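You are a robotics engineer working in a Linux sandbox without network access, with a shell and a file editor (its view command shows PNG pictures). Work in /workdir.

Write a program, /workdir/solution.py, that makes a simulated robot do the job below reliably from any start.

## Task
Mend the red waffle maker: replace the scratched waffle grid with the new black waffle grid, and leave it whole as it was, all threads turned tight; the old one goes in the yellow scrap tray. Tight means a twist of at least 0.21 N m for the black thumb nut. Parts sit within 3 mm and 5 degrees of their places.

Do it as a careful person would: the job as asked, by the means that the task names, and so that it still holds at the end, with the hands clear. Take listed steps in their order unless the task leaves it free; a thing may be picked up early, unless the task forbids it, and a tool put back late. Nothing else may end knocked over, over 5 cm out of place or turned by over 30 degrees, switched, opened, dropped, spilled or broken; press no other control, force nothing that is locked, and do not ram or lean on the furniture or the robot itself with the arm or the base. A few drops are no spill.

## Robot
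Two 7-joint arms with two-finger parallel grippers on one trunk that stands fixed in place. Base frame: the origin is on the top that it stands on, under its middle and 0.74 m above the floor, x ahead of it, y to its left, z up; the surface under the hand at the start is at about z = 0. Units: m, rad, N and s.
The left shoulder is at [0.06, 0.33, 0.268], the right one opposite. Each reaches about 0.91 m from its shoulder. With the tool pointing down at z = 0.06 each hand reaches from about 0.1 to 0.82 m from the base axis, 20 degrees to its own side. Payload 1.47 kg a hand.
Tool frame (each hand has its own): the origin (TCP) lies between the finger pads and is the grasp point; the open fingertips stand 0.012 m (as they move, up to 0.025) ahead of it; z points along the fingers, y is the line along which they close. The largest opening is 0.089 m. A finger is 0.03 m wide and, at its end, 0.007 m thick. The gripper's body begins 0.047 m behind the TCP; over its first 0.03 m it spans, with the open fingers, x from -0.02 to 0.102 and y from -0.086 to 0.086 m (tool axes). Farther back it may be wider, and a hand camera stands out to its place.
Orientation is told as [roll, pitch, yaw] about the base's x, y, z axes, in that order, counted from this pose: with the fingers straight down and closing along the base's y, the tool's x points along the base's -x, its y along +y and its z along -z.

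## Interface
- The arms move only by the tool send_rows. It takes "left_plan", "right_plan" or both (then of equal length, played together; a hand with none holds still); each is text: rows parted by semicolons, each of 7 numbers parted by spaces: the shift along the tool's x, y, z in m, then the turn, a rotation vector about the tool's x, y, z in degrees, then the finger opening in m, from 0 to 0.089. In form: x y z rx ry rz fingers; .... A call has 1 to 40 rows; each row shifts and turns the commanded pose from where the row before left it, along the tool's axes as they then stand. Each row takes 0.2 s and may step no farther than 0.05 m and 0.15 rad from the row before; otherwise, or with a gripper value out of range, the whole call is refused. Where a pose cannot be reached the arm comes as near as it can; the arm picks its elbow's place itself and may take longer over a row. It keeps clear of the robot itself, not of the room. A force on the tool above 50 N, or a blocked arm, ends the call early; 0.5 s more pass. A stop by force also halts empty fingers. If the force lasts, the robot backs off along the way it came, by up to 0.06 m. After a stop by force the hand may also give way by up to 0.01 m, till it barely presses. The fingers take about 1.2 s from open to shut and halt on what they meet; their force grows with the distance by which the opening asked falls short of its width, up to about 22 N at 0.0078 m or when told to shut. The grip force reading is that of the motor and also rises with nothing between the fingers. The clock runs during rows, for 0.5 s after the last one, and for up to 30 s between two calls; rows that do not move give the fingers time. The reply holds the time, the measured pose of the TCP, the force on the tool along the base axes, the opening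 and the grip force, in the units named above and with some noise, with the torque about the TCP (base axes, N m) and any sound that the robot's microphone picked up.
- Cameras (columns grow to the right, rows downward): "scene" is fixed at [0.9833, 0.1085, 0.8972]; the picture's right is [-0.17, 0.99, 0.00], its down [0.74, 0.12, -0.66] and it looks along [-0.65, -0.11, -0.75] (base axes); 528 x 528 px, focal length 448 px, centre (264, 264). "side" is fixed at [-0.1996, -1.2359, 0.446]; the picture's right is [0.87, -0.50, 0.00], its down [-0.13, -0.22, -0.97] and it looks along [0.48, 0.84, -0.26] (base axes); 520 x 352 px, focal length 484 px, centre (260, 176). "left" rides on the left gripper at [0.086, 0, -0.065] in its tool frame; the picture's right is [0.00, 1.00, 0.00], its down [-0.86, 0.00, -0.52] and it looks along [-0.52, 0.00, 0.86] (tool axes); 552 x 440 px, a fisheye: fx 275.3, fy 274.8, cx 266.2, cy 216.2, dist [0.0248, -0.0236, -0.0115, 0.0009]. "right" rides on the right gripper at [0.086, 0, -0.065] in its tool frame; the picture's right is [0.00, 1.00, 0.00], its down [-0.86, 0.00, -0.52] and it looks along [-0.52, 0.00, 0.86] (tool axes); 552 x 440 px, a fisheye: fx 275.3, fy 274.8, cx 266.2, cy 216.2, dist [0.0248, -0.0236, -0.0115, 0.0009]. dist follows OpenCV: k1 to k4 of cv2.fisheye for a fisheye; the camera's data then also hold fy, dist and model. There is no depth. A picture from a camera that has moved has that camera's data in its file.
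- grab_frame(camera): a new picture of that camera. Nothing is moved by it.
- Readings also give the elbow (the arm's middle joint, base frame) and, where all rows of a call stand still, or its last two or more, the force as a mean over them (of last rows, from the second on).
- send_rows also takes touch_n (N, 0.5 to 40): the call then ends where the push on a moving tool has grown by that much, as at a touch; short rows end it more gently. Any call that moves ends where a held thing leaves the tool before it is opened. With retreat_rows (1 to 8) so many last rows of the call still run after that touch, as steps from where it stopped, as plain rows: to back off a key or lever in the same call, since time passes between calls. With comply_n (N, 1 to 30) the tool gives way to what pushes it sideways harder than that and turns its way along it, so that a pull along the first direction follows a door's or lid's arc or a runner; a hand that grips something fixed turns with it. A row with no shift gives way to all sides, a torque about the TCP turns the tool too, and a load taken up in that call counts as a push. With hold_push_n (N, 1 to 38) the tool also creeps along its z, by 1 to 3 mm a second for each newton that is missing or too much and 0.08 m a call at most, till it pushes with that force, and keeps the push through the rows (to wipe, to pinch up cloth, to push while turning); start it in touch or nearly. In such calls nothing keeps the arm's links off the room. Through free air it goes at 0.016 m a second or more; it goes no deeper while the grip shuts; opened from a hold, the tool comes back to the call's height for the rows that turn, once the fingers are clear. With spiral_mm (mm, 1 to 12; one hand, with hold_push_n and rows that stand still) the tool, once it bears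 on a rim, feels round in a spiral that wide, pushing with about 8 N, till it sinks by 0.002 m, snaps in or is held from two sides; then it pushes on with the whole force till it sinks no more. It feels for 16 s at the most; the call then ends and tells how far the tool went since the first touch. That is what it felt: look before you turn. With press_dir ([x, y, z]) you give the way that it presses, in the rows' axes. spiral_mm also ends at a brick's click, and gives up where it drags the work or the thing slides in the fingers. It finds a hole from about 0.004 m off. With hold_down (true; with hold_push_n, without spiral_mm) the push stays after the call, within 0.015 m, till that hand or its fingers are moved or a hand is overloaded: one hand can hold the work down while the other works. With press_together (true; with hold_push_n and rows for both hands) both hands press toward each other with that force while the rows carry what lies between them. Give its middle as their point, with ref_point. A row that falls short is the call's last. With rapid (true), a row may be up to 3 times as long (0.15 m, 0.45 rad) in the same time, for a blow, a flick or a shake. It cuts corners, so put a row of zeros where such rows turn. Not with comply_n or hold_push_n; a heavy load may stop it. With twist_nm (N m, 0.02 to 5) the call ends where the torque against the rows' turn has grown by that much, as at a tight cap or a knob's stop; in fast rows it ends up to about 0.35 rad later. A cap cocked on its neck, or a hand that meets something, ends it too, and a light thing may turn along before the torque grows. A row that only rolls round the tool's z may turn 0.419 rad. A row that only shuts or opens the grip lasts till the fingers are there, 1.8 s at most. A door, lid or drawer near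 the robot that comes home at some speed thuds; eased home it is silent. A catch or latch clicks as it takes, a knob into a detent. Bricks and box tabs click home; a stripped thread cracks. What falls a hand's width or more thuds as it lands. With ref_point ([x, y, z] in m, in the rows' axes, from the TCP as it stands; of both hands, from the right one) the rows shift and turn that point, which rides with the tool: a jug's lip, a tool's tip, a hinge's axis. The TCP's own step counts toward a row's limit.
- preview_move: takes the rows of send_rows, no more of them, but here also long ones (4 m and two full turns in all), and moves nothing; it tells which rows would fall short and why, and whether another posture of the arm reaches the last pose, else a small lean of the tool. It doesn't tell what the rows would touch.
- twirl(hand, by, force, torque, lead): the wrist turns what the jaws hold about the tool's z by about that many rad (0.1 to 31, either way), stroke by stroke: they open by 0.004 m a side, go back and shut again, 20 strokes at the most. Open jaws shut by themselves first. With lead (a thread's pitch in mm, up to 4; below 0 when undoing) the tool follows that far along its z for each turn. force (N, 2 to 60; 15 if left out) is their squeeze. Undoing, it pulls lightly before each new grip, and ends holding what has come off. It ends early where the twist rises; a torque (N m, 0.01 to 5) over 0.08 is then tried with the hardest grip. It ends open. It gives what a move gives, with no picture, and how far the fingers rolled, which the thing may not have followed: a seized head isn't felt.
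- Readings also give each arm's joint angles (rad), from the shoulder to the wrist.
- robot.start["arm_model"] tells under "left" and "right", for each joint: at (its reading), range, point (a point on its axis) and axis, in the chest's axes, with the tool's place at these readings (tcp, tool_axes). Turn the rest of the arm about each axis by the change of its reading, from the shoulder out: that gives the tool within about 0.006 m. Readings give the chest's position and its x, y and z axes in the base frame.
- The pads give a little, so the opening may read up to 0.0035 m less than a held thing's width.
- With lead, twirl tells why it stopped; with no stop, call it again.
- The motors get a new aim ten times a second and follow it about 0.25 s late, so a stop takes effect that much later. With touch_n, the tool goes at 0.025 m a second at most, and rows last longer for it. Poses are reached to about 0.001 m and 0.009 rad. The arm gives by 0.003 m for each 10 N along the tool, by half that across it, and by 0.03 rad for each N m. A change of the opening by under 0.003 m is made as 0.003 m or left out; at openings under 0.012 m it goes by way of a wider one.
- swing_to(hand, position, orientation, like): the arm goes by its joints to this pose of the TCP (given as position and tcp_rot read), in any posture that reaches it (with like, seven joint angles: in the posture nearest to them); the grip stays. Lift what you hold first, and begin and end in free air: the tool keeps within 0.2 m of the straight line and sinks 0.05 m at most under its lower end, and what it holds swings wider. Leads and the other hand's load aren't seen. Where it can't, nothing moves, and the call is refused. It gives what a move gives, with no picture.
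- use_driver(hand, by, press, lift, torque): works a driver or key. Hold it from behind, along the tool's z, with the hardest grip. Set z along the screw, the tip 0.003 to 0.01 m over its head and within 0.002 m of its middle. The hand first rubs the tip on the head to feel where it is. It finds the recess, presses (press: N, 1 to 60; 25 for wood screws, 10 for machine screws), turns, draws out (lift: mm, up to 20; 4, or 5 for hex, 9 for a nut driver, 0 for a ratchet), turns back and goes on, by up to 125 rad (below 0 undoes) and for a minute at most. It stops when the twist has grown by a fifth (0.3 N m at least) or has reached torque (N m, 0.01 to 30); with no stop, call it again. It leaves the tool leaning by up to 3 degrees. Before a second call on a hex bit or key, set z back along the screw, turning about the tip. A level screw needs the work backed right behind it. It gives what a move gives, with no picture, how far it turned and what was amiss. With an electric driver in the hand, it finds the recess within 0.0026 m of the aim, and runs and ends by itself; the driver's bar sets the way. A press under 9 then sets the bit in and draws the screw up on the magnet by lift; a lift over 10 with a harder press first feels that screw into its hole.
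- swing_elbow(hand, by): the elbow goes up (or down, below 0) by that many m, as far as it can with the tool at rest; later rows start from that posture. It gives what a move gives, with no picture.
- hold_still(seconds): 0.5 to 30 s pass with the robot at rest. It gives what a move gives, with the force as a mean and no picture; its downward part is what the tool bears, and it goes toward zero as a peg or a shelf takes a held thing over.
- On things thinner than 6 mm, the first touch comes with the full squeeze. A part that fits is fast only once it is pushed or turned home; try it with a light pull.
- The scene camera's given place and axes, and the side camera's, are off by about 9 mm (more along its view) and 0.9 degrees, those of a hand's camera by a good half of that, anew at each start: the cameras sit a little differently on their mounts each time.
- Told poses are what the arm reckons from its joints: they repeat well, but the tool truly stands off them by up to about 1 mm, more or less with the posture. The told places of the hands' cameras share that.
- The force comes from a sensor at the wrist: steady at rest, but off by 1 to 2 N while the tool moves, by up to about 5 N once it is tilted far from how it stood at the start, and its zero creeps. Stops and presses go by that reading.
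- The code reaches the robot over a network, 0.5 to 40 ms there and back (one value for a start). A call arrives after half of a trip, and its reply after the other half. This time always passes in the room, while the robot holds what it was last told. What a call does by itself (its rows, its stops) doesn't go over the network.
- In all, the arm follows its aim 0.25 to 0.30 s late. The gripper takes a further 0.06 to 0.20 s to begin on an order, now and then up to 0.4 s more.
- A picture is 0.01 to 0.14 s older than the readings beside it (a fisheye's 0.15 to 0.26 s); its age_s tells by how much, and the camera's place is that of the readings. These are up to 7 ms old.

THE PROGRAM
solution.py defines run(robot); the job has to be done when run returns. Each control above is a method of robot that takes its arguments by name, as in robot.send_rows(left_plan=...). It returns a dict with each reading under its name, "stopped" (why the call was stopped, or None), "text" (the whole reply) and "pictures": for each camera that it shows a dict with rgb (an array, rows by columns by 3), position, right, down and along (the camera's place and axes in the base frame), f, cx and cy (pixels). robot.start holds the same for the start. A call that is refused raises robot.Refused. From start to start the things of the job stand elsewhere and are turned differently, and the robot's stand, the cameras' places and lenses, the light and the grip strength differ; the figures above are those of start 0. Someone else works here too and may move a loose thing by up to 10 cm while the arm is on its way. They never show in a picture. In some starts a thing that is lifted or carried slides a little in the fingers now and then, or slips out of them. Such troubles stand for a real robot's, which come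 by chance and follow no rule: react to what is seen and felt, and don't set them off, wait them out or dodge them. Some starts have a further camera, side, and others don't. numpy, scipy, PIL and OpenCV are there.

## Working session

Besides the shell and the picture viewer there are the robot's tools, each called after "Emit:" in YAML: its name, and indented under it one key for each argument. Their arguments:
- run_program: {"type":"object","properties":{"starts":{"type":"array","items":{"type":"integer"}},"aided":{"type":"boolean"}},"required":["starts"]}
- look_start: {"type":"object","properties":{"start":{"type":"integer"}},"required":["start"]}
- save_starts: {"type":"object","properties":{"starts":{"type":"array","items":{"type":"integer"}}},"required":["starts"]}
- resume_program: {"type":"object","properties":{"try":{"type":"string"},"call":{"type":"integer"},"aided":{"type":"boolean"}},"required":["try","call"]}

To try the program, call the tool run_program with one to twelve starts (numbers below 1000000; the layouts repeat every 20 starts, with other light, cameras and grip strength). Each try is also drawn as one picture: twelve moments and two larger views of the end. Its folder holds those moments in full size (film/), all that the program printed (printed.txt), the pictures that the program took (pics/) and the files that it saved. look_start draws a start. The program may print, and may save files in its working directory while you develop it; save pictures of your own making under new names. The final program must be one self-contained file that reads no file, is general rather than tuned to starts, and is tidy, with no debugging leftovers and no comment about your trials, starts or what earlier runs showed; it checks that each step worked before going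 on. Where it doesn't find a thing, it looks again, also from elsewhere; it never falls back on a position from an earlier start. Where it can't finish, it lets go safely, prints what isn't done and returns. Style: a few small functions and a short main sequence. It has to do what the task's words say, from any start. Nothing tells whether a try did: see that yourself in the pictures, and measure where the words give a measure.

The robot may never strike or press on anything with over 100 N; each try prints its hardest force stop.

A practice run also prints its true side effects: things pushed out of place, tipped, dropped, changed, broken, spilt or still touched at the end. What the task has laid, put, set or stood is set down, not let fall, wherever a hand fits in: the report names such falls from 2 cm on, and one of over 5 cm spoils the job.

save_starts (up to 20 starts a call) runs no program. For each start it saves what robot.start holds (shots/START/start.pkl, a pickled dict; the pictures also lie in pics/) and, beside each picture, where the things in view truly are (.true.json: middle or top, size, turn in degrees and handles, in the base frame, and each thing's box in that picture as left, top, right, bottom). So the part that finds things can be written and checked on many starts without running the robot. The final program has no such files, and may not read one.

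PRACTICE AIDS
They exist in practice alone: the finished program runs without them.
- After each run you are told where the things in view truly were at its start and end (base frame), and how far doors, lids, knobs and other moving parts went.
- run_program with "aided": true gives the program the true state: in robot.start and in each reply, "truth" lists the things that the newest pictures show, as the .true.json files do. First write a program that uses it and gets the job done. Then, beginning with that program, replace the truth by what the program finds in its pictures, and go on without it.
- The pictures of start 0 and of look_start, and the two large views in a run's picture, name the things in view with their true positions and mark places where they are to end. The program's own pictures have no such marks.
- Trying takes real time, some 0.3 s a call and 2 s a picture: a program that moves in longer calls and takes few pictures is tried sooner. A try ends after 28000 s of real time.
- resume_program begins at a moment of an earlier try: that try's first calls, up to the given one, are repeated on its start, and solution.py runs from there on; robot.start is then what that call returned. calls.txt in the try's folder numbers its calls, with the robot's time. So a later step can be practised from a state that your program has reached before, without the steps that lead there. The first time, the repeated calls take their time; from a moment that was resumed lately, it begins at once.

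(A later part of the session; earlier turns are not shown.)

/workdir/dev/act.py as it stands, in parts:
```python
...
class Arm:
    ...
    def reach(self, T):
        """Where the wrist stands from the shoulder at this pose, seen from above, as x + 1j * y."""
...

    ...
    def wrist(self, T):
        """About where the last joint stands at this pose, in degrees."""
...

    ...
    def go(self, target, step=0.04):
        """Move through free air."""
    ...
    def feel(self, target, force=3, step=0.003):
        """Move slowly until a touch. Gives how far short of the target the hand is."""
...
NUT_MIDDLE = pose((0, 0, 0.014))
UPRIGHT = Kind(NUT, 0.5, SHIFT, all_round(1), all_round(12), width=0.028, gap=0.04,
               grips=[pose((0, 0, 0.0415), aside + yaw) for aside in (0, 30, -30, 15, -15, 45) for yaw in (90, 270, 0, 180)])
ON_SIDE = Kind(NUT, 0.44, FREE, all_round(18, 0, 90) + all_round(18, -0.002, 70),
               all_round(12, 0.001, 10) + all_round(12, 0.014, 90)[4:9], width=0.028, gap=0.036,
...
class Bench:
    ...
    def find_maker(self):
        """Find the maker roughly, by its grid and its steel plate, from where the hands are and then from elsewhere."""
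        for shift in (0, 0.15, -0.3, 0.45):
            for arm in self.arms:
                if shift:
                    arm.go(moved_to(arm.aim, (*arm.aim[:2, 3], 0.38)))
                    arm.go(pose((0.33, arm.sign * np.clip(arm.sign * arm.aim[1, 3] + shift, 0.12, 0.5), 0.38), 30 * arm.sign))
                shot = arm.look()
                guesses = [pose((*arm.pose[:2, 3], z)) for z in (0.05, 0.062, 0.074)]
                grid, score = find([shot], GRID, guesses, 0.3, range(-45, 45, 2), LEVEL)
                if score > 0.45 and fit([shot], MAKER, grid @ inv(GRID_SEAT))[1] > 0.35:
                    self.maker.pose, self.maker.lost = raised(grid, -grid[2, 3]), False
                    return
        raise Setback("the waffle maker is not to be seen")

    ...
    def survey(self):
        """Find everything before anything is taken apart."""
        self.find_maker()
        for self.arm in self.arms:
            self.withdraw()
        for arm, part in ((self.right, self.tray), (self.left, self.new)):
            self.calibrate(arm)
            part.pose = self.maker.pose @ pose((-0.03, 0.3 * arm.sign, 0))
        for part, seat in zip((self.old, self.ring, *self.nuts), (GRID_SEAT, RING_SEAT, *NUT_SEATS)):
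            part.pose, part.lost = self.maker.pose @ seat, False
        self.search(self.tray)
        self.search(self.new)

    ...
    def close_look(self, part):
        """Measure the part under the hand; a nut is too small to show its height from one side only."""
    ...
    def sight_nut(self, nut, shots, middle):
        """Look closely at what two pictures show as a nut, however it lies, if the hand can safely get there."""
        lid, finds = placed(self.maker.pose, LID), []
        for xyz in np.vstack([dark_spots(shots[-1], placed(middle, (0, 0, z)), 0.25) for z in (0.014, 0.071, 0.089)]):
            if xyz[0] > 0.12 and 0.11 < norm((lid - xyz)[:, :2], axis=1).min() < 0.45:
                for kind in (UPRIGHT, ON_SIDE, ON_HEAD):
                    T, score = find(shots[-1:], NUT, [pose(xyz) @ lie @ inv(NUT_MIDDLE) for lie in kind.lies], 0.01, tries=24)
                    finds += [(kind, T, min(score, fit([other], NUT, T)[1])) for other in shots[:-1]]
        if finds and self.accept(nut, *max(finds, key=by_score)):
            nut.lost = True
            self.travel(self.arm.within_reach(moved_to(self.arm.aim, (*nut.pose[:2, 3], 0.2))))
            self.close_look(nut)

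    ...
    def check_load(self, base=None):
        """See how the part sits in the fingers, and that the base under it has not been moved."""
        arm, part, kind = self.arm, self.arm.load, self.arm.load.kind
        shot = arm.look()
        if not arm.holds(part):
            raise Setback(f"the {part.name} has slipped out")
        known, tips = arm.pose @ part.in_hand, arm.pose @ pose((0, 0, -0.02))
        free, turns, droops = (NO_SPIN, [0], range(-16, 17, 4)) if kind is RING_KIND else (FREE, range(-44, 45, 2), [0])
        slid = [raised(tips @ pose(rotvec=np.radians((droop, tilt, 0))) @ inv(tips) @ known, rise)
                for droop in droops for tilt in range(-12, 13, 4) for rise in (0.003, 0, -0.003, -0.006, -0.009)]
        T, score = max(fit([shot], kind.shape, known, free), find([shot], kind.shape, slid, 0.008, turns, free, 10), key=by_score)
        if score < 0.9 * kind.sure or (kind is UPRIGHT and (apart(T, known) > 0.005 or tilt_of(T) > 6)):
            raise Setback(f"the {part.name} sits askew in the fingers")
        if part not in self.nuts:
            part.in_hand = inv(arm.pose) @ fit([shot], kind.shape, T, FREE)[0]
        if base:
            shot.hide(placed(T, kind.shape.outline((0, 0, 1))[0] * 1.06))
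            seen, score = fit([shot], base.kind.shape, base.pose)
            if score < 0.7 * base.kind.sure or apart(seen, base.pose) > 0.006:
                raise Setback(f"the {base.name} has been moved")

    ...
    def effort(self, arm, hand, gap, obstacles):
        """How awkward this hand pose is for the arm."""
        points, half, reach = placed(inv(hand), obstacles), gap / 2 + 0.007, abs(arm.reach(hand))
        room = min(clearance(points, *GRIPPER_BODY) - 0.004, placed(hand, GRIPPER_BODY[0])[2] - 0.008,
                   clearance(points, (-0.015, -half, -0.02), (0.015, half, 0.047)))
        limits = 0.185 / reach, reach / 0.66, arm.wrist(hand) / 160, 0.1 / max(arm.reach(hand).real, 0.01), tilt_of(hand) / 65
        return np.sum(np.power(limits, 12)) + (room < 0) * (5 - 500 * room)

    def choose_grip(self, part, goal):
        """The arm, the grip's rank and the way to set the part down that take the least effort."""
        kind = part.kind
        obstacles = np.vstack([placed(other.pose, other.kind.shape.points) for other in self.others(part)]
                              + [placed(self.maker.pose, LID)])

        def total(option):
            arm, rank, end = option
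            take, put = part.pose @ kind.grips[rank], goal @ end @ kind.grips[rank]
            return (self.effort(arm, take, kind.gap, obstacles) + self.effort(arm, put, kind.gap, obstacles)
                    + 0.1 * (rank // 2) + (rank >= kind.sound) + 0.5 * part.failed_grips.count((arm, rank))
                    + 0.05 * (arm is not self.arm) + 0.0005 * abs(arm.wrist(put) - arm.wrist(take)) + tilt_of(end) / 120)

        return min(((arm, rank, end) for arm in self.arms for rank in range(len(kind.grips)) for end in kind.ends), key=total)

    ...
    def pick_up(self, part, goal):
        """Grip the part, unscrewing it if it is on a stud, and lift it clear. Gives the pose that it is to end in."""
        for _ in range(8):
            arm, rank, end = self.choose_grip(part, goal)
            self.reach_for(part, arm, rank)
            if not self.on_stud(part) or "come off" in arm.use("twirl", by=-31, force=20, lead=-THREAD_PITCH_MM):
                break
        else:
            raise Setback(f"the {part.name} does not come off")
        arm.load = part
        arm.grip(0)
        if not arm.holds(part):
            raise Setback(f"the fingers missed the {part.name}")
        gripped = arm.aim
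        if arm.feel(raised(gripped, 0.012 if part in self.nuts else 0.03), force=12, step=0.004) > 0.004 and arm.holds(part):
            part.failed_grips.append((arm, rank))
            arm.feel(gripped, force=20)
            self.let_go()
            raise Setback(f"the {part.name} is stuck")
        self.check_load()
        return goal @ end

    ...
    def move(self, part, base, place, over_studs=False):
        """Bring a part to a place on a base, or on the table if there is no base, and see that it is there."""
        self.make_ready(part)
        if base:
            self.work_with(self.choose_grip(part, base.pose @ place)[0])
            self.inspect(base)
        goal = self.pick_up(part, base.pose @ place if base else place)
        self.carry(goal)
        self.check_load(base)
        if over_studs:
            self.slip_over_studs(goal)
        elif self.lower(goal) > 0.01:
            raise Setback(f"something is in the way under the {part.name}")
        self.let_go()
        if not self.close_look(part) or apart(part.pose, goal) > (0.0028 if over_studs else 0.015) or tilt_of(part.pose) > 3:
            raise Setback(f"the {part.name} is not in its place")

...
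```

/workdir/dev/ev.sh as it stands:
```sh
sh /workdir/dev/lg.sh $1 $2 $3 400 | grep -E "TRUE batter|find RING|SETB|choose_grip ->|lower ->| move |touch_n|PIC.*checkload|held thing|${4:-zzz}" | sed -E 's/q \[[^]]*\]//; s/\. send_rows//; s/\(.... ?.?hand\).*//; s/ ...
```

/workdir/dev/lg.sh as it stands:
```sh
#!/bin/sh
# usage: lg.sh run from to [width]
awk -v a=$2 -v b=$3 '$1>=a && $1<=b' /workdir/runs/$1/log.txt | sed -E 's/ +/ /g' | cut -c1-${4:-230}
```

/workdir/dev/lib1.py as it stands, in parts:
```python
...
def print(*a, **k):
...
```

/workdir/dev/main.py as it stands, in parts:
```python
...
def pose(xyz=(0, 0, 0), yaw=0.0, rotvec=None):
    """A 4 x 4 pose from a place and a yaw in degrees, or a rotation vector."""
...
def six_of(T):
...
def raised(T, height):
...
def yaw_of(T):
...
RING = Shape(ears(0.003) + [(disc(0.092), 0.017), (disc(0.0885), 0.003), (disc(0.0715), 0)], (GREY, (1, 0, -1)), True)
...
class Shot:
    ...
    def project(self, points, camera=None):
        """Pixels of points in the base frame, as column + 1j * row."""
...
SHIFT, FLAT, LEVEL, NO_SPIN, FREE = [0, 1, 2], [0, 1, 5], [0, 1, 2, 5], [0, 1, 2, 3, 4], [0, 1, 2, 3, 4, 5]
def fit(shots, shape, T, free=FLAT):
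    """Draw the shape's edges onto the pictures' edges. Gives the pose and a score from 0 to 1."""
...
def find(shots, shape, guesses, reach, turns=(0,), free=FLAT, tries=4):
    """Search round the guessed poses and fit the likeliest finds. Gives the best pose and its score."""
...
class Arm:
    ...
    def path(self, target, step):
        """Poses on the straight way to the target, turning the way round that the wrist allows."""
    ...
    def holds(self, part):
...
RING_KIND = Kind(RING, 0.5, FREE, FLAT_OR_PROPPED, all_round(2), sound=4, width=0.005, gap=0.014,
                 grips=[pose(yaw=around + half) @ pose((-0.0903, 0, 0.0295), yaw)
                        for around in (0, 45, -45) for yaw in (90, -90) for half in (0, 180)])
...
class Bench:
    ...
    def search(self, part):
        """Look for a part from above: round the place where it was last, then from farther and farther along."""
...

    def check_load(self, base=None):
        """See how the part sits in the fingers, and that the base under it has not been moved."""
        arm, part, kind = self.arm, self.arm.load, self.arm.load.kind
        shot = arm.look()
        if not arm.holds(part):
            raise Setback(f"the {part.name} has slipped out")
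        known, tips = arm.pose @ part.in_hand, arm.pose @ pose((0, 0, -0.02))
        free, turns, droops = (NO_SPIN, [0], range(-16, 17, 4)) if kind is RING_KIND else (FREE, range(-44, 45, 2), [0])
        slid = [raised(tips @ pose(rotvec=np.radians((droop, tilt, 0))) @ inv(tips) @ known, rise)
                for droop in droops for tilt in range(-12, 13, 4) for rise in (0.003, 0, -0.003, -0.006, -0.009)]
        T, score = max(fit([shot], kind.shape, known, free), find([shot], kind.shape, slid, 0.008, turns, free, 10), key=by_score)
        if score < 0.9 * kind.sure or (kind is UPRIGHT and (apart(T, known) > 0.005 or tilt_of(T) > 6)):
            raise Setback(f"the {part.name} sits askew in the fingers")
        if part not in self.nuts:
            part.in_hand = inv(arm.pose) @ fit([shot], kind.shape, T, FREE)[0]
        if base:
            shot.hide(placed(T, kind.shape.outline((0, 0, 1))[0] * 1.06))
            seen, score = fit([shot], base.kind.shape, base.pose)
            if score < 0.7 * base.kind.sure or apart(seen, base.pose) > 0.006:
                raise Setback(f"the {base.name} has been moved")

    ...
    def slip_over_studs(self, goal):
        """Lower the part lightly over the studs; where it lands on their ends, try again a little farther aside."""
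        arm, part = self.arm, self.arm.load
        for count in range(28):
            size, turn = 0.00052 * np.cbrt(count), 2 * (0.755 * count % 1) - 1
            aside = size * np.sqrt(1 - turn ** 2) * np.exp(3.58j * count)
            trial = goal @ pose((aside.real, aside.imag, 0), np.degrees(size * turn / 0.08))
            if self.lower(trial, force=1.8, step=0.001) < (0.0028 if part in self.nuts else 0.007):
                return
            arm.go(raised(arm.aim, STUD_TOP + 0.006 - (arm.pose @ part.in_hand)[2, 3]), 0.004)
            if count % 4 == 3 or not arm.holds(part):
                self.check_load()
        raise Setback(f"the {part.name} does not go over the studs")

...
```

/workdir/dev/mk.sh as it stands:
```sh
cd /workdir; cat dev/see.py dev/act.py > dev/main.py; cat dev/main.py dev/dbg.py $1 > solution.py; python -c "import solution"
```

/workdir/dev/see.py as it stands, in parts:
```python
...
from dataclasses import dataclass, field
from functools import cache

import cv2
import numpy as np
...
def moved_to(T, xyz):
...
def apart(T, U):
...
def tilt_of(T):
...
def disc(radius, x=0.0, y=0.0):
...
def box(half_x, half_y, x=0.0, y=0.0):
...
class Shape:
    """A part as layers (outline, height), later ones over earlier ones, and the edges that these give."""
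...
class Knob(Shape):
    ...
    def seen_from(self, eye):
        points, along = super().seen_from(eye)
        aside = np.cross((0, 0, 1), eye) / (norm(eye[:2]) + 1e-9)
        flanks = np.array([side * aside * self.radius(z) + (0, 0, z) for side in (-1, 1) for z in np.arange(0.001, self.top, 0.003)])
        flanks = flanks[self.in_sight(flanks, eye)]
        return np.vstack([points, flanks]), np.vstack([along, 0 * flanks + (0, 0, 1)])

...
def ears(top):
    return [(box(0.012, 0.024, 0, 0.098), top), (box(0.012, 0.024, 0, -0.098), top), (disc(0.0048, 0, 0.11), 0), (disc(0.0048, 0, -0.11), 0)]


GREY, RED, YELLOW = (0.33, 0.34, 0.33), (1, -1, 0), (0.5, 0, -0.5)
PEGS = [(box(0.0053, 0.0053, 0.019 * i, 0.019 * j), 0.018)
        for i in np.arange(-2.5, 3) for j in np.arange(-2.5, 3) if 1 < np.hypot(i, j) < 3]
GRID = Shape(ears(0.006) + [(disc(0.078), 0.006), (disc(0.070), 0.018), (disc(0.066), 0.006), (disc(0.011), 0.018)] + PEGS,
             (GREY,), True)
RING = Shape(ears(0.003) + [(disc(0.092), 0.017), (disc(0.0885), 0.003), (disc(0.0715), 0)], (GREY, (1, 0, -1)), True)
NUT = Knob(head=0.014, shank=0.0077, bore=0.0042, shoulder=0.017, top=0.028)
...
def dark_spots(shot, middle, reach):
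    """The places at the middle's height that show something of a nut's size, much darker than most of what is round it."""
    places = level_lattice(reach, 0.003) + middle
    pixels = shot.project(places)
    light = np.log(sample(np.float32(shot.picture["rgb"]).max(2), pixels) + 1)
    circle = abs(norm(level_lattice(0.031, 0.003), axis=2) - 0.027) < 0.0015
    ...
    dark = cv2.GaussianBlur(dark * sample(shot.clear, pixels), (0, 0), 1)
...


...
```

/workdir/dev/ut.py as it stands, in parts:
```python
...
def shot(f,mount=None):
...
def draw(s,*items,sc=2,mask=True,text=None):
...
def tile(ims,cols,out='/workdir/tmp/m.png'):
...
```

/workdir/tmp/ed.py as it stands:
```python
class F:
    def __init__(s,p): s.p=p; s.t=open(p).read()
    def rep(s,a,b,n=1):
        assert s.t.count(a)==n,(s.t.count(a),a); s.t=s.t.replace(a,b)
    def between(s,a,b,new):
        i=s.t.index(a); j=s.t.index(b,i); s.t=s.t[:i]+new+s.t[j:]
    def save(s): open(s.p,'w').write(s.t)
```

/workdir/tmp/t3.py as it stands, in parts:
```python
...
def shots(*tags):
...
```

```bash
cd /workdir && sh dev/ev.sh 033_start50 470 482 | cut -c1-110; cat > tmp/b3.py <<'E'
import sys; sys.path.insert(0,'dev')
from ut import *
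import main as M
ims=[]
for n in (54,55,56,57,58,59,60,61,62,67,68,69):
    s=shot(glob.glob('runs/033_start50/p%03d*'%n)[0]); K=s.hand@inv(M.RING_KIND.grips[0])
    T=find([s],RING,[K,raised(K,-.003)],.006,(0,),NO_SPIN)[0]
    r=[fit([s],RING,T@pose(yaw=a),FREE) for a in (-2,-1,0,1,2)]
    print(n,(six_of(inv(K)@r[2][0])[:3]*1000).round(1),' '.join('%5.2f/%.3f'%(yaw_of(inv(K)@U),sc) for U,sc in r))
    if n in (55,57): ims.append(draw(s,(RING,r[2][0]),mask=False)[100:760,300:1104])
tile(ims,2)
E
python tmp/b3.py
```

```text
472  left [0.2747, -0.0028, 0.1126] [-1.2 -0.2 90.1] F [1.0, 0.2, -0.4] op 0.0053  {'touch_n': 1.8} >> ["stopp
472 lower -> 0.0135
475 PIC 69 checkload <0.2752 -0.0028 0.1201 y90.1 t1.1>
475 find RING (p069) (<0.3652 -0.0026 0.0902 y-0.4 t0.3> 0.8304)
477  left [0.2753, -0.0005, 0.0985] [-1.4 -0.5 90.1] F [0.9, 0.1, -1.4] op 0.0053  {'touch_n': 1.8} >> ["stopp
477 lower -> 0.0009
481 find RING (p070) (<0.3660 -0.0005 0.0682 y-0.6 t0.4> 0.6278)
481 move (left thumb nut waffle maker <0.0000 0.1100 0.0790 y0.0 t0.0> True)
481 choose_grip -> (left 0 <0.0000 0.0000 0.0000 y0.0 t0.0>)
54 [-0.9 -0.  -1.8] -0.20/0.820 -0.20/0.819 -0.20/0.820 -0.20/0.819  1.37/0.807
55 [-0.6  0.2 -3.1] -0.34/0.789 -0.35/0.792 -0.35/0.792 -0.35/0.792  1.32/0.789
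56 [-0.3 -0.3 -2.6] -1.72/0.788 -1.71/0.804 -0.52/0.799  1.19/0.816  1.17/0.821
57 [-0.3  0.1 -2.5] -1.54/0.786 -0.39/0.814 -0.37/0.814  1.26/0.814  1.26/0.814
58 [-0.1  0.  -2.2] -1.63/0.767 -0.44/0.803 -0.43/0.803  1.26/0.798  1.26/0.798
59 [-0.1 -0.2 -2.1] -1.58/0.792 -1.58/0.792 -0.54/0.806  1.18/0.815  1.18/0.815
60 [ 0.1 -0.3 -1.6] -1.60/0.808 -0.46/0.820 -0.46/0.822  1.07/0.834  1.07/0.833
61 [ 0.  -0.4 -1.7] -1.69/0.803 -1.67/0.803 -0.48/0.822  1.05/0.833  1.05/0.833
62 [-0.2 -0.2 -2.5] -1.72/0.806 -0.44/0.831 -0.43/0.831  1.17/0.828  1.17/0.828
67 [-0.7 -0.  -1.7] -0.28/0.827 -0.28/0.827 -0.28/0.827 -0.28/0.827  1.23/0.804
68 [-0.6  0.1 -3.5] -0.51/0.785 -0.52/0.785 -0.51/0.784  1.15/0.786  1.15/0.786
69 [-0.9 -0.1 -2.1] -0.55/0.830 -0.55/0.830 -0.55/0.830  1.13/0.807  1.13/0.806
```

View /workdir/tmp/m.png

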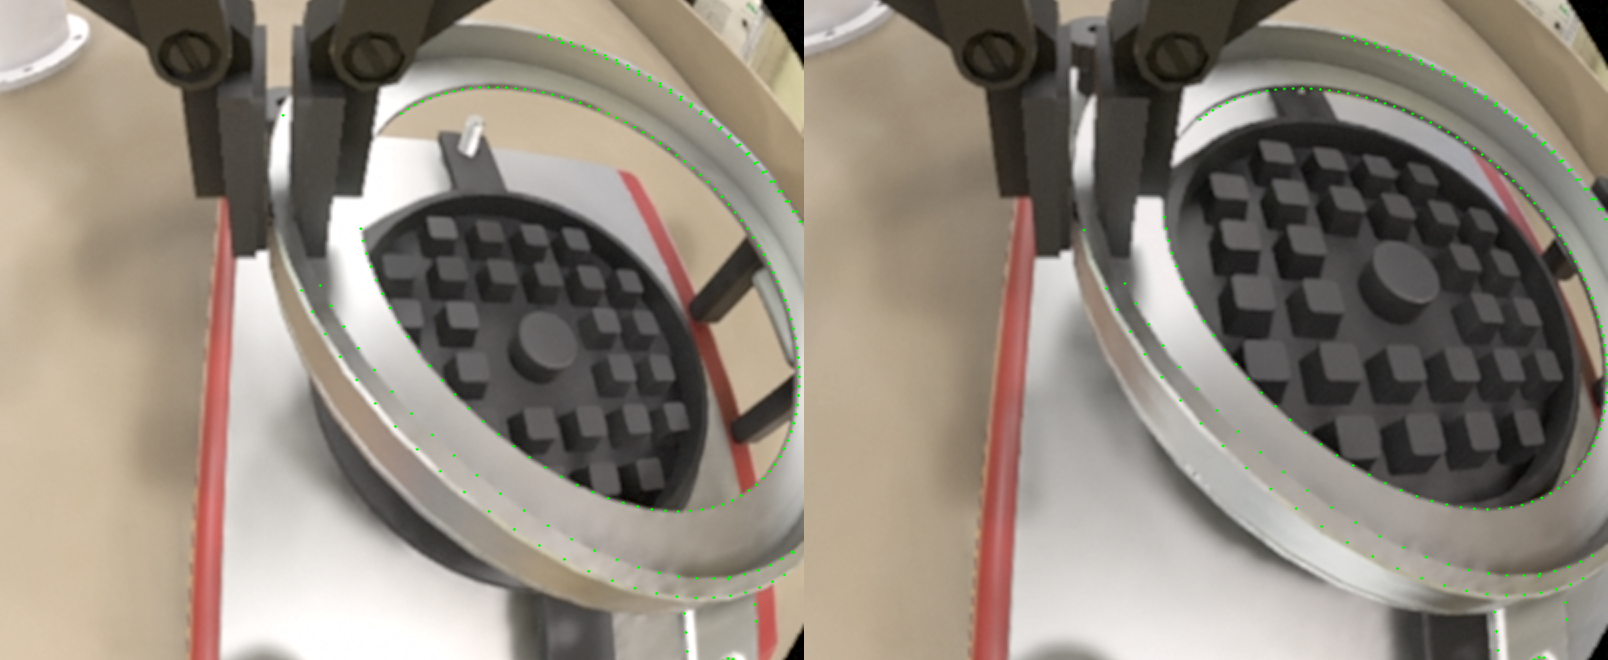

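```bash
cd /workdir && cat > tmp/b4.py <<'E'
import sys,re; sys.path.insert(0,'dev')
from ut import *
import main as M
from multiprocessing import Pool
def cases():
    for d in sorted(glob.glob('runs/028_*')+glob.glob('runs/03[23]_*')):
        cur=None
        for l in open(d+'/log.txt'):
            if ' move (' in l or 'END' in l:
                if cur and cur[2]: yield cur
                cur=[d,[],0,None] if 'drip ring waffle' in l else None
            if not cur: continue
            m=re.search(r'choose_grip -> \((\w+) (\d+)',l)
            if m: cur[3]=int(m[2])
            if 'PIC' in l and 'checkload' in l: cur[1].append(glob.glob(d+'/p%03d_*.pkl'%int(l.split()[3]))[0])
            if 'lower ->' in l: cur[2]+=1
def one(c):
    d,fs,n,rank=c; o=[]; H=inv(M.RING_KIND.grips[rank]); G=H
    for f in fs[:5]:
        s=shot(f); K=s.hand@H
        T,sc=find([s],RING,[K,raised(K,-.003)],.006,(0,),NO_SPIN)
        U=fit([s],RING,T,FREE)[0]; H=inv(s.hand)@U
        o.append('%5.2f%s'%(yaw_of(inv(G)@H),'?'*int(sc<.6)))
    return '%-12s g%d n%2d '%(d[5:],rank,n)+' '.join(o)
if __name__=='__main__':
    R=Pool(2).map(one,list(cases())); h=(len(R)+1)//2
    for a,b in zip(R[:h],R[h:]+['']): print('%-55s'%a,b)
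E
python tmp/b4.py
```

```text
028_start20  g0 n 1  0.27  0.06                         032_start28  g2 n 7 -0.19 -0.41 -0.48
028_start21  g0 n24  0.53  0.48  0.85  0.92  1.01       032_start46  g0 n 1  0.18  0.29
028_start21  g0 n23  0.33  2.11?  3.61?  4.80?  5.39?   032_start46  g1 n 1 -0.05  0.04
028_start21  g0 n15  0.45  0.67  2.10  1.95  2.01       032_start46  g1 n 2  0.03  0.30
028_start22  g0 n 1 -0.01 -0.04                         032_start46  g1 n 1  0.16  0.21
028_start23  g0 n 1  0.00  0.08                         032_start47  g0 n 1  0.23  0.35
028_start25  g0 n 1 -0.03  0.02                         032_start47  g0 n 1  0.35  0.69
028_start27  g0 n 4  0.13  0.41                         032_start47  g0 n 1  0.22  0.31
028_start34  g0 n24  0.86  0.82  0.81  0.88  0.90       032_start47  g0 n 1  0.31  0.58
028_start34  g0 n 2  0.47  0.40                         032_start48  g2 n 2  0.29  0.20
028_start39  g0 n 4 -0.20  0.06                         032_start48  g2 n 4  0.26  0.10
028_start44  g0 n 3  0.29  0.14                         032_start48  g2 n 2  0.55  0.47
028_start46  g2 n 1 -0.12  0.16                         032_start48  g2 n 2  0.30  0.14
028_start48  g4 n 7  0.43  0.73?  1.23?                 033_start50  g0 n28 -0.20 -0.36 -1.71 -1.54 -1.64
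028_start49  g0 n 4  0.45  0.24                         033_start50  g0 n 5 -0.28 -0.52 -0.55
032_start21  g0 n 1  0.29  1.83?                        033_start51  g0 n 1  0.07  1.07
032_start21  g0 n 1  0.54  0.97                         033_start52  g0 n 2  0.04  0.06
032_start21  g0 n 1  0.49  0.58                         033_start53  g0 n 1  0.29  0.20
032_start21  g0 n 1  0.36  0.34                         033_start54  g0 n 1  0.07  0.10
032_start27  g0 n 1  0.15 -0.01                         033_start55  g0 n 2  0.00 -0.26
032_start27  g0 n 1  0.12  0.00                         033_start56  g0 n 1  0.25  0.03
032_start27  g0 n 3 -0.08 -0.25                         033_start57  g0 n 2 -0.21 -0.02
032_start27  g0 n 1  0.25  0.04                         033_start58  g0 n 1  0.36  0.65
032_start28  g2 n 2 -0.04 -0.30                         033_start59  g0 n 1  0.24  0.14
032_start28  g2 n 1  0.09 -0.08                         033_start67  g0 n 2  0.25  0.13
032_start28  g2 n 1 -2.52 -0.05                         033_start68  g2 n 1  0.07 -0.03
```

```bash
cd /workdir && grep -hoiE "'[^']*(sound|crack|thud|click|heard)[^']*'" runs/028*/log.txt runs/033*/log.txt | sed -E 's/[0-9.]+/N/g' | sort | uniq -c; python - <<'E'
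import sys; sys.path.insert(0,'tmp')
from ed import F
f=F('dev/act.py')
f.rep("def check_load(self, base=None):","def check_load(self, base=None, refine=FREE):")
f.rep("fit([shot], kind.shape, T, FREE)[0]","fit([shot], kind.shape, T, refine)[0]")
f.rep('''            if count % 4 == 3 or not arm.holds(part):
                self.check_load()''','''            if count % 4 == 3 or not arm.holds(part):
                self.check_load(refine=NO_SPIN)     # so low down, the maker's edges look like the ring's ears''')
f.rep("for count in range(28):","for count in range(48):")
f.save()
E
sh dev/mk.sh; awk 'length>122 {print FILENAME": "FNR": "length}' dev/see.py dev/act.py; python -m pyflakes dev/main.py 2>&1 | head; sh dev/lg.sh 033_start51 322 345 300 | grep -E " move|find|SETB|carry" | cut -c1-150
```

```text
      1 'heard: thud'
dev/see.py: 146: 133
dev/see.py: 154: 141
dev/see.py: 160: 123
dev/see.py: 179: 123
dev/see.py: 273: 123
dev/act.py: 184: 125
dev/act.py: 283: 126
dev/act.py: 353: 126
dev/act.py: 399: 130
dev/act.py: 434: 126
dev/act.py: 450: 126
dev/act.py: 485: 125
dev/act.py: 565: 125
python3.13: No module named pyflakes
 326 828.5 find GRID (p053) (<0.2534 0.3175 0.0311 y-18.1 t0.6> 0.7503) 0.5s
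 326 828.5 carry (<0.3152 -0.0502 0.0620 y-179.9 t0.0>)
 331 841.3 SETBACK stopped in row 10 (left hand): the held thing left the tool; the commanded pose is now the measured one
 337 852.5 move (new grid waffle maker <0.0000 0.0000 0.0620 y0.0 t0.0> True)
 343 860.3 find MAKER (p054) (<0.3153 -0.0501 0.0000 y0.1 t0.0> 0.7918) 0.1s
```

```bash
cd /workdir && grep -l thud runs/028*/log.txt runs/033*/log.txt; grep -h -B1 -A1 thud runs/028*/log.txt runs/033*/log.txt | sed -E 's/ +/ /g; s/q \[[^]]*\]//' | cut -c1-250; for f in runs/0*/log.txt; do awk -v f=$f '/ move \(|screw_on \(/{cur=$4" "$5" "$6} /SETBACK/{if ($0 ~ /left the tool|slipped|askew/) print f, cur}' $f; done | sed 's/runs.//; s/.log.txt//' | awk '{print $2,$3, substr($1,1,3)}' | sort | uniq -c | tr '\n' ';'; echo; cat tmp/x.py
```

```text
runs/028_start46/log.txt
 288 794.5 lane -> (<0.2746 0.0832 0.1394 y-89.6 t1.8> <0.2746 -0.2002 0.1394 y-89.6 t1.8>)
 289 796.2 . send_rows right [0.2744, 0.083, 0.1401] [ 2. 0. -89.4] F [0.1, 0.1, 0.3] op 0.0  >> ['heard: thud', 'stopped in row 6 (right hand): the held thing left the tool; the commanded pose is now the measured one']
 289 796.2 SETBACK stopped in row 6 (right hand): the held thing left the tool; the commanded pose is now the measured one
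      3 (drip ring 014;      4 (drip ring 028;     27 (drip ring 029;      9 (drip ring 032;      1 (drip ring 033;      4 (left thumb 023;      1 (left thumb 024;      2 (new grid 014;      1 (new grid 033;      2 (right thumb 020;      1 (scratched grid 014;      2 (scratched grid 020;

def run(robot):
    b=_restore(robot,STATE); nut=b.nuts[1]; rng=np.random.default_rng(SEED)
    for k in range(N):
        try:
            g=b.pick_up(nut,b.maker.pose@pose((XS[k],-.11,0.07))); b.carry(g)
            b.arm.go(nudged(b.arm.aim,np.r_[0,0,0,rng.normal(0,.08,2),0])); b.let_go()
            r=robot.grab_frame(camera=b.arm.side); print(k,[(t['centre'],t['yaw'],t['tilt']) for t in r['truth'] if 'nut' in t['name']],_st['calls'])
            b.persist(b.move,nut,b.maker,NUT_RESTS[1]); print('  ok',_st['calls'])
        except Exception as e: print('FAIL',_tb.format_exc()[-200:]); break
STATE='/workdir/runs/020_start9/state_181.pkl'; SEED=3; N=6; XS=[-.04,-.06,-.08,-.05,-.003,-.03]
```

```bash
cd /workdir && python - <<'E'
import sys; sys.path.insert(0,'tmp')
from ed import F
f=F('dev/see.py')
f.rep('''        flanks = np.array([side * aside * self.radius(z) + (0, 0, z) for side in (-1, 1) for z in np.arange(0.001, self.top, 0.003)])''',
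'''        flanks = np.array([side * aside * self.radius(z) + (0, 0, z)
                           for side in (-1, 1) for z in np.arange(0.001, self.top, 0.003)])''')
f.rep('''    return [(box(0.012, 0.024, 0, 0.098), top), (box(0.012, 0.024, 0, -0.098), top), (disc(0.0048, 0, 0.11), 0), (disc(0.0048, 0, -0.11), 0)]''',
'''    return [(box(0.012, 0.024, 0, 0.098), top), (box(0.012, 0.024, 0, -0.098), top),
            (disc(0.0048, 0, 0.11), 0), (disc(0.0048, 0, -0.11), 0)]''')
f.rep('''GRID = Shape(ears(0.006) + [(disc(0.078), 0.006), (disc(0.070), 0.018), (disc(0.066), 0.006), (disc(0.011), 0.018)] + PEGS,
             (GREY,), True)''','''GRID = Shape(ears(0.006) + [(disc(0.078), 0.006), (disc(0.070), 0.018), (disc(0.066), 0.006), (disc(0.011), 0.018)]
             + PEGS, (GREY,), True)''')
f.rep('''"""The places at the middle's height that show something of a nut's size, much darker than most of what is round it."""''',
'''"""The places at the middle's height that show something of a nut's size, much darker than its surroundings."""''')
f.save()
f=F('dev/act.py')
f.rep('''               grips=[pose((0, 0, 0.0415), aside + yaw) for aside in (0, 30, -30, 15, -15, 45) for yaw in (90, 270, 0, 180)])''',
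'''               grips=[pose((0, 0, 0.0415), aside + yaw)
                      for aside in (0, 30, -30, 15, -15, 45) for yaw in (90, 270, 0, 180)])''')
f.rep('''                    arm.go(moved_to(arm.aim, (*arm.aim[:2, 3], 0.38)))
                    arm.go(pose((0.33, arm.sign * np.clip(arm.sign * arm.aim[1, 3] + shift, 0.12, 0.5), 0.38), 30 * arm.sign))''',
'''                    y = arm.sign * np.clip(arm.sign * arm.aim[1, 3] + shift, 0.12, 0.5)
                    arm.go(moved_to(arm.aim, (*arm.aim[:2, 3], 0.38)))
                    arm.go(pose((0.33, y, 0.38), 30 * arm.sign))''')
f.rep('''                    T, score = find(shots[-1:], NUT, [pose(xyz) @ lie @ inv(NUT_MIDDLE) for lie in kind.lies], 0.01, tries=24)''',
'''                    guesses = [pose(xyz) @ lie @ inv(NUT_MIDDLE) for lie in kind.lies]
                    T, score = find(shots[-1:], NUT, guesses, 0.01, tries=24)''')
f.rep('''        T, score = max(fit([shot], kind.shape, known, free), find([shot], kind.shape, slid, 0.008, turns, free, 10), key=by_score)''',
'''        T, score = max(fit([shot], kind.shape, known, free), find([shot], kind.shape, slid, 0.008, turns, free, 10),
                       key=by_score)''')
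f.rep('''        limits = 0.185 / reach, reach / 0.66, arm.wrist(hand) / 160, 0.1 / max(arm.reach(hand).real, 0.01), tilt_of(hand) / 65''',
'''        ahead = max(arm.reach(hand).real, 0.01)
        limits = 0.185 / reach, reach / 0.66, 0.1 / ahead, arm.wrist(hand) / 160, tilt_of(hand) / 65''')
f.rep('''        return min(((arm, rank, end) for arm in self.arms for rank in range(len(kind.grips)) for end in kind.ends), key=total)''',
'''        return min(product(self.arms, range(len(kind.grips)), kind.ends), key=total)''')
f.rep('''        gripped = arm.aim
        if arm.feel(raised(gripped, 0.012 if part in self.nuts else 0.03), force=12, step=0.004) > 0.004 and arm.holds(part):''',
'''        gripped, lift = arm.aim, 0.012 if part in self.nuts else 0.03
        if arm.feel(raised(gripped, lift), force=12, step=0.004) > 0.004 and arm.holds(part):''')
f.rep('''        if not self.close_look(part) or apart(part.pose, goal) > (0.0028 if over_studs else 0.015) or tilt_of(part.pose) > 3:''',
'''        tolerance = 0.0028 if over_studs else 0.015
        if not self.close_look(part) or apart(part.pose, goal) > tolerance or tilt_of(part.pose) > 3:''')
f.rep('''            part.pose = self.maker.pose @ pose((-0.03, 0.3 * arm.sign, 0))
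''','''            part.pose = self.maker.pose @ pose((-0.03, 0.3 * arm.sign, 0))      # only where the search begins
''')
f.save()
f=F('dev/see.py'); f.rep("from functools import cache\n","from functools import cache\nfrom itertools import product\n"); f.save()
E
sh dev/mk.sh tmp/x.py; awk 'length>120 {print FILENAME": "FNR": "length}' dev/see.py dev/act.py; ls runs/020_start9/state_181.pkl
```

```text
dev/see.py: 182: 123
dev/act.py: 297: 121
dev/act.py: 453: 121
dev/act.py: 594: 121
runs/020_start9/state_181.pkl
```

Emit:
resume_program:
  try: "020_start9"
  call: 181
  aided: true

```text
start 9: the program ran to its end; ended at 1520 s after 523 calls; force stops 0; side effects: none; picture: runs/034_start9/film.png
truly, at the start (base frame, m): black waffle grid middle [0.35, 0.306, 0.009], turned 60.0 degrees; batter drip ring middle [0.315, 0.0, 0.077], turned -90.0 degrees; black thumb nut middle [0.315, 0.11, 0.085], turned -90.0 degrees; black thumb nut middle [0.315, -0.11, 0.085], turned -90.0 degrees; scratched waffle grid middle [0.315, 0.0, 0.071], turned -90.0 degrees; scrap top [0.274, -0.318, 0.004], turned -101.0 degrees; red waffle maker lid middle [0.47, 0.0, 0.206], turned to 112.0 degrees (shut 0.0, open 112.0); waffle maker leaflet middle [0.573, -0.331, 0.133], turned -88.0 degrees; red waffle maker middle [0.32, 0.0, 0.055], turned -90.0 degrees; yellow scrap tray middle [0.274, -0.318, 0.015], turned -101.0 degrees
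truly, at the end (base frame, m): black waffle grid middle [0.35, 0.306, 0.009], turned 60.0 degrees; batter drip ring middle [0.315, 0.0, 0.077], turned -90.0 degrees; black thumb nut middle [0.229, 0.109, 0.071], turned 52.0 degrees; black thumb nut middle [0.222, -0.152, 0.014], turned -83.0 degrees; scratched waffle grid middle [0.315, 0.0, 0.071], turned -90.0 degrees; scrap top [0.274, -0.318, 0.004], turned -101.0 degrees; strawberry pan middle [0.245, 0.631, 0.03], turned -90.0 degrees; chocolate chip pan middle [0.245, 0.723, 0.03], turned -90.0 degrees; topping lid middle [0.39, 0.631, 0.013], turned -90.0 degrees; topping lid middle [0.39, 0.723, 0.013], turned -90.0 degrees; blueberry pan middle [0.245, 0.815, 0.03], turned -90.0 degrees; topping lid middle [0.39, 0.815, 0.013], turned -90.0 degrees; yellow scrap tray middle [0.274, -0.318, 0.015], turned -101.0 degrees; waffle maker leaflet middle [0.599, -0.337, 0.133], turned -90.0 degrees
truly, parts that move: red waffle maker lid turns from 0 (shut) to 112 (open) degrees: 112 at the start, 112 to 112 on the way, 112 at the end
0 [([0.229, 0.109, 0.071], 52.0, 0), ([0.222, -0.152, 0.014], -83.0, 90)] 20
FAIL elf, *a, **k)
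             ~^^^^^^^^^^^^^^^
  File "solution.py", line 708, in search
    raise Setback(f"the {part.name} is not to be seen")
<run_path>.Setback: the right thumb nut is not to be seen
```

```bash
cd /workdir && sh dev/lg.sh 034_start9 20 110 300 | grep -E "PIC|find NUT|SETB|close_look|sight" | cut -c1-110 | awk '/find NUT/{n++; if(n>3) next} /PIC/{n=0} {print}' | head -60; cat > tmp/b5.py <<'E'
import sys; sys.path.insert(0,'dev')
from ut import *
fs=sorted(glob.glob('runs/034_start9/p*search*'))[:6]
ims=[]
for f in fs:
    s=shot(f); im=draw(s,sc=1,mask=True); p=s.project(np.array([0.222,-0.152,0.014])); cv2.circle(im,(551-int(p.real),439-int(p.imag)),22,(0,255,0),1); ims.append(im)
tile(ims,3)
E
python tmp/b5.py
```

```text
 23 632.5 PIC 4 inspect <0.3147 0.0008 0.2095 y-19.9 t0.0>
 26 635.5 PIC 5 search <0.2811 -0.1179 0.2402 y-59.9 t0.2>
 26 635.5 sight_nut (right thumb nut (p005) <0.2815 -0.1179 0.0000 y0.0 t0.0>)
 26 635.5 find NUT (p005) (<0.2213 -0.1520 0.0000 y0.0 t0.0> 0.2479) 0.1s
 26 635.5 find NUT (p005) (<0.2281 -0.1445 0.0072 y-99.1 t70.0> 0.3233) 0.3s
 26 635.5 find NUT (p005) (<0.2188 -0.1583 0.0280 y179.8 t180.0> 0.3511) 0.0s
 29 642.2 PIC 6 search <0.2813 -0.1179 0.2403 y-170.0 t0.1>
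 29 642.2 sight_nut (right thumb nut (p005 p006) <0.2815 -0.1179 0.0000 y0.0 t0.0>)
 29 642.2 find NUT (p006) (<0.2282 -0.1532 0.0000 y-0.1 t0.0> 0.3966) 0.1s
 29 642.2 find NUT (p006) (<0.2066 -0.1539 0.0140 y-0.5 t90.0> 0.4051) 0.3s
 29 642.2 find NUT (p006) (<0.2189 -0.1529 0.0280 y-90.0 t180.0> 0.2691) 0.0s
 33 649.6 PIC 7 search <0.2810 -0.1180 0.2401 y80.3 t0.1>
 33 649.6 sight_nut (right thumb nut (p005 p006 p007) <0.2815 -0.1179 0.0000 y0.0 t0.0>)
 33 649.6 find NUT (p007) (<0.2403 -0.1622 0.0750 y0.0 t0.0> 0.1331) 0.1s
 33 649.6 find NUT (p007) (<0.2335 -0.1652 0.0822 y85.6 t70.0> 0.4447) 0.3s
 33 649.6 find NUT (p007) (<0.2291 -0.1591 0.1030 y179.8 t180.0> 0.2410) 0.0s
 38 660.9 PIC 8 search <0.3146 0.0319 0.2406 y-40.1 t0.2>
 38 660.9 sight_nut (right thumb nut (p005 p006 p007 p008) <0.2815 0.0321 0.0000 y0.0 t0.0>)
 38 660.9 find NUT (p008) (<0.3699 -0.1858 0.0000 y-0.0 t0.0> 0.1678) 0.0s
 38 660.9 find NUT (p008) (<0.3808 -0.1945 0.0072 y157.8 t70.0> 0.2490) 0.3s
 38 660.9 find NUT (p008) (<0.3769 -0.1928 0.0280 y0.0 t180.0> 0.0883) 0.0s
 41 670.6 PIC 9 search <0.3148 0.0319 0.2406 y110.0 t0.2>
 41 670.6 sight_nut (right thumb nut (p005 p006 p007 p008 p009) <0.2815 0.0321 0.0000 y0.0 t0.0>)
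 41 670.6 find NUT (p009) (<0.2257 -0.1535 0.0000 y-0.1 t0.0> 0.3596) 0.1s
 41 670.6 find NUT (p009) (<0.1975 -0.1690 0.0072 y36.9 t70.0> 0.3260) 0.3s
 41 670.6 find NUT (p009) (<0.2168 -0.1591 0.0280 y179.8 t180.0> 0.2794) 0.0s
 45 680.1 PIC 10 search <0.3143 -0.2681 0.2398 y-40.2 t0.3>
 45 680.1 sight_nut (right thumb nut (p005 p006 p007 p008 p009 p010) <0.2815 -0.2679 0.0000 y0.0 t0.0>)
 45 680.1 find NUT (p010) (<0.2473 -0.1546 0.0000 y-0.0 t0.0> 0.1941) 0.1s
 45 680.1 find NUT (p010) (<0.2257 -0.1415 0.0072 y-16.8 t70.0> 0.2926) 0.3s
 45 680.1 find NUT (p010) (<0.2412 -0.1513 0.0280 y-0.2 t180.0> 0.1873) 0.0s
 47 686.8 close_look (right thumb nut)
 50 690.6 PIC 11 closelook <0.5311 -0.3507 0.1750 y-119.9 t0.2>
 53 694.5 PIC 12 closelook <0.5309 -0.3505 0.1754 y-40.0 t0.3>
 53 694.5 find NUT (p011 p012) (<0.5532 -0.3638 0.0809 y153.8 t69.4> 0.1370) 0.2s
 53 694.5 close_look -> False
 56 702.1 PIC 13 search <0.3145 -0.2687 0.2390 y110.2 t0.1>
 56 702.1 sight_nut (right thumb nut (p005 p006 p007 p008 p009 p010 p013) <0.2815 -0.2679 0.0000 y0.0 t0.0>)
 56 702.1 find NUT (p013) (<0.3342 -0.1562 0.0000 y-0.1 t0.0> 0.3248) 0.1s
 56 702.1 find NUT (p013) (<0.3465 -0.1450 0.0072 y-78.8 t70.0> 0.2687) 0.3s
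 56 702.1 find NUT (p013) (<0.3561 -0.1680 0.0280 y-0.2 t180.0> 0.0933) 0.0s
 65 719.5 PIC 14 search <0.3149 0.1816 0.2396 y120.1 t0.2>
 65 719.5 sight_nut (right thumb nut (p005 p006 p007 p008 p009 p010 p013 p014) <0.2815 0.1821 0.0000 y0.0 t0.0
 65 719.5 find NUT (p014) (<0.3004 0.2048 0.0000 y0.1 t0.0> 0.3795) 0.0s
 65 719.5 find NUT (p014) (<0.2876 0.2302 0.0072 y-65.2 t70.0> 0.2809) 0.3s
 65 719.5 find NUT (p014) (<0.2965 0.2107 0.0280 y179.9 t180.0> 0.2362) 0.0s
 76 735.3 PIC 15 search <0.3150 -0.4185 0.2400 y-120.1 t0.2>
 76 735.3 sight_nut (right thumb nut (p005 p006 p007 p008 p009 p010 p013 p014 p015) <0.2815 -0.4179 0.0000 y0.
 76 735.3 find NUT (p015) (<0.4885 -0.4462 0.0750 y-0.1 t0.0> 0.4198) 0.0s
 76 735.3 find NUT (p015) (<0.5095 -0.4699 0.0822 y128.1 t70.0> 0.4762) 0.3s
 76 735.3 find NUT (p015) (<0.4992 -0.4524 0.1030 y90.0 t180.0> 0.3342) 0.0s
 84 744.8 PIC 16 search <0.3158 0.4824 0.2396 y60.4 t0.4>
 84 744.8 sight_nut (right thumb nut (p005 p006 p007 p008 p009 p010 p013 p014 p015 p016) <0.2815 0.4821 0.0000
 84 744.8 find NUT (p016) (<0.3940 0.4016 0.0000 y0.1 t0.0> 0.3023) 0.1s
 84 744.8 find NUT (p016) (<0.4238 0.4112 0.0072 y-162.0 t70.0> 0.2991) 0.3s
 84 744.8 find NUT (p016) (<0.4032 0.4026 0.0280 y0.0 t180.0> 0.2073) 0.0s
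 91 754.9 PIC 17 search <0.3140 -0.6498 0.2396 y-60.0 t0.2>
 91 754.9 sight_nut (right thumb nut (p005 p006 p007 p008 p009 p010 p013 p014 p015 p016 p017) <0.2815 -0.6500 
 91 754.9 SETBACK the right thumb nut is not to be seen
 99 766.0 PIC 18 inspect <0.3148 0.0000 0.2103 y-20.1 t0.2>
```

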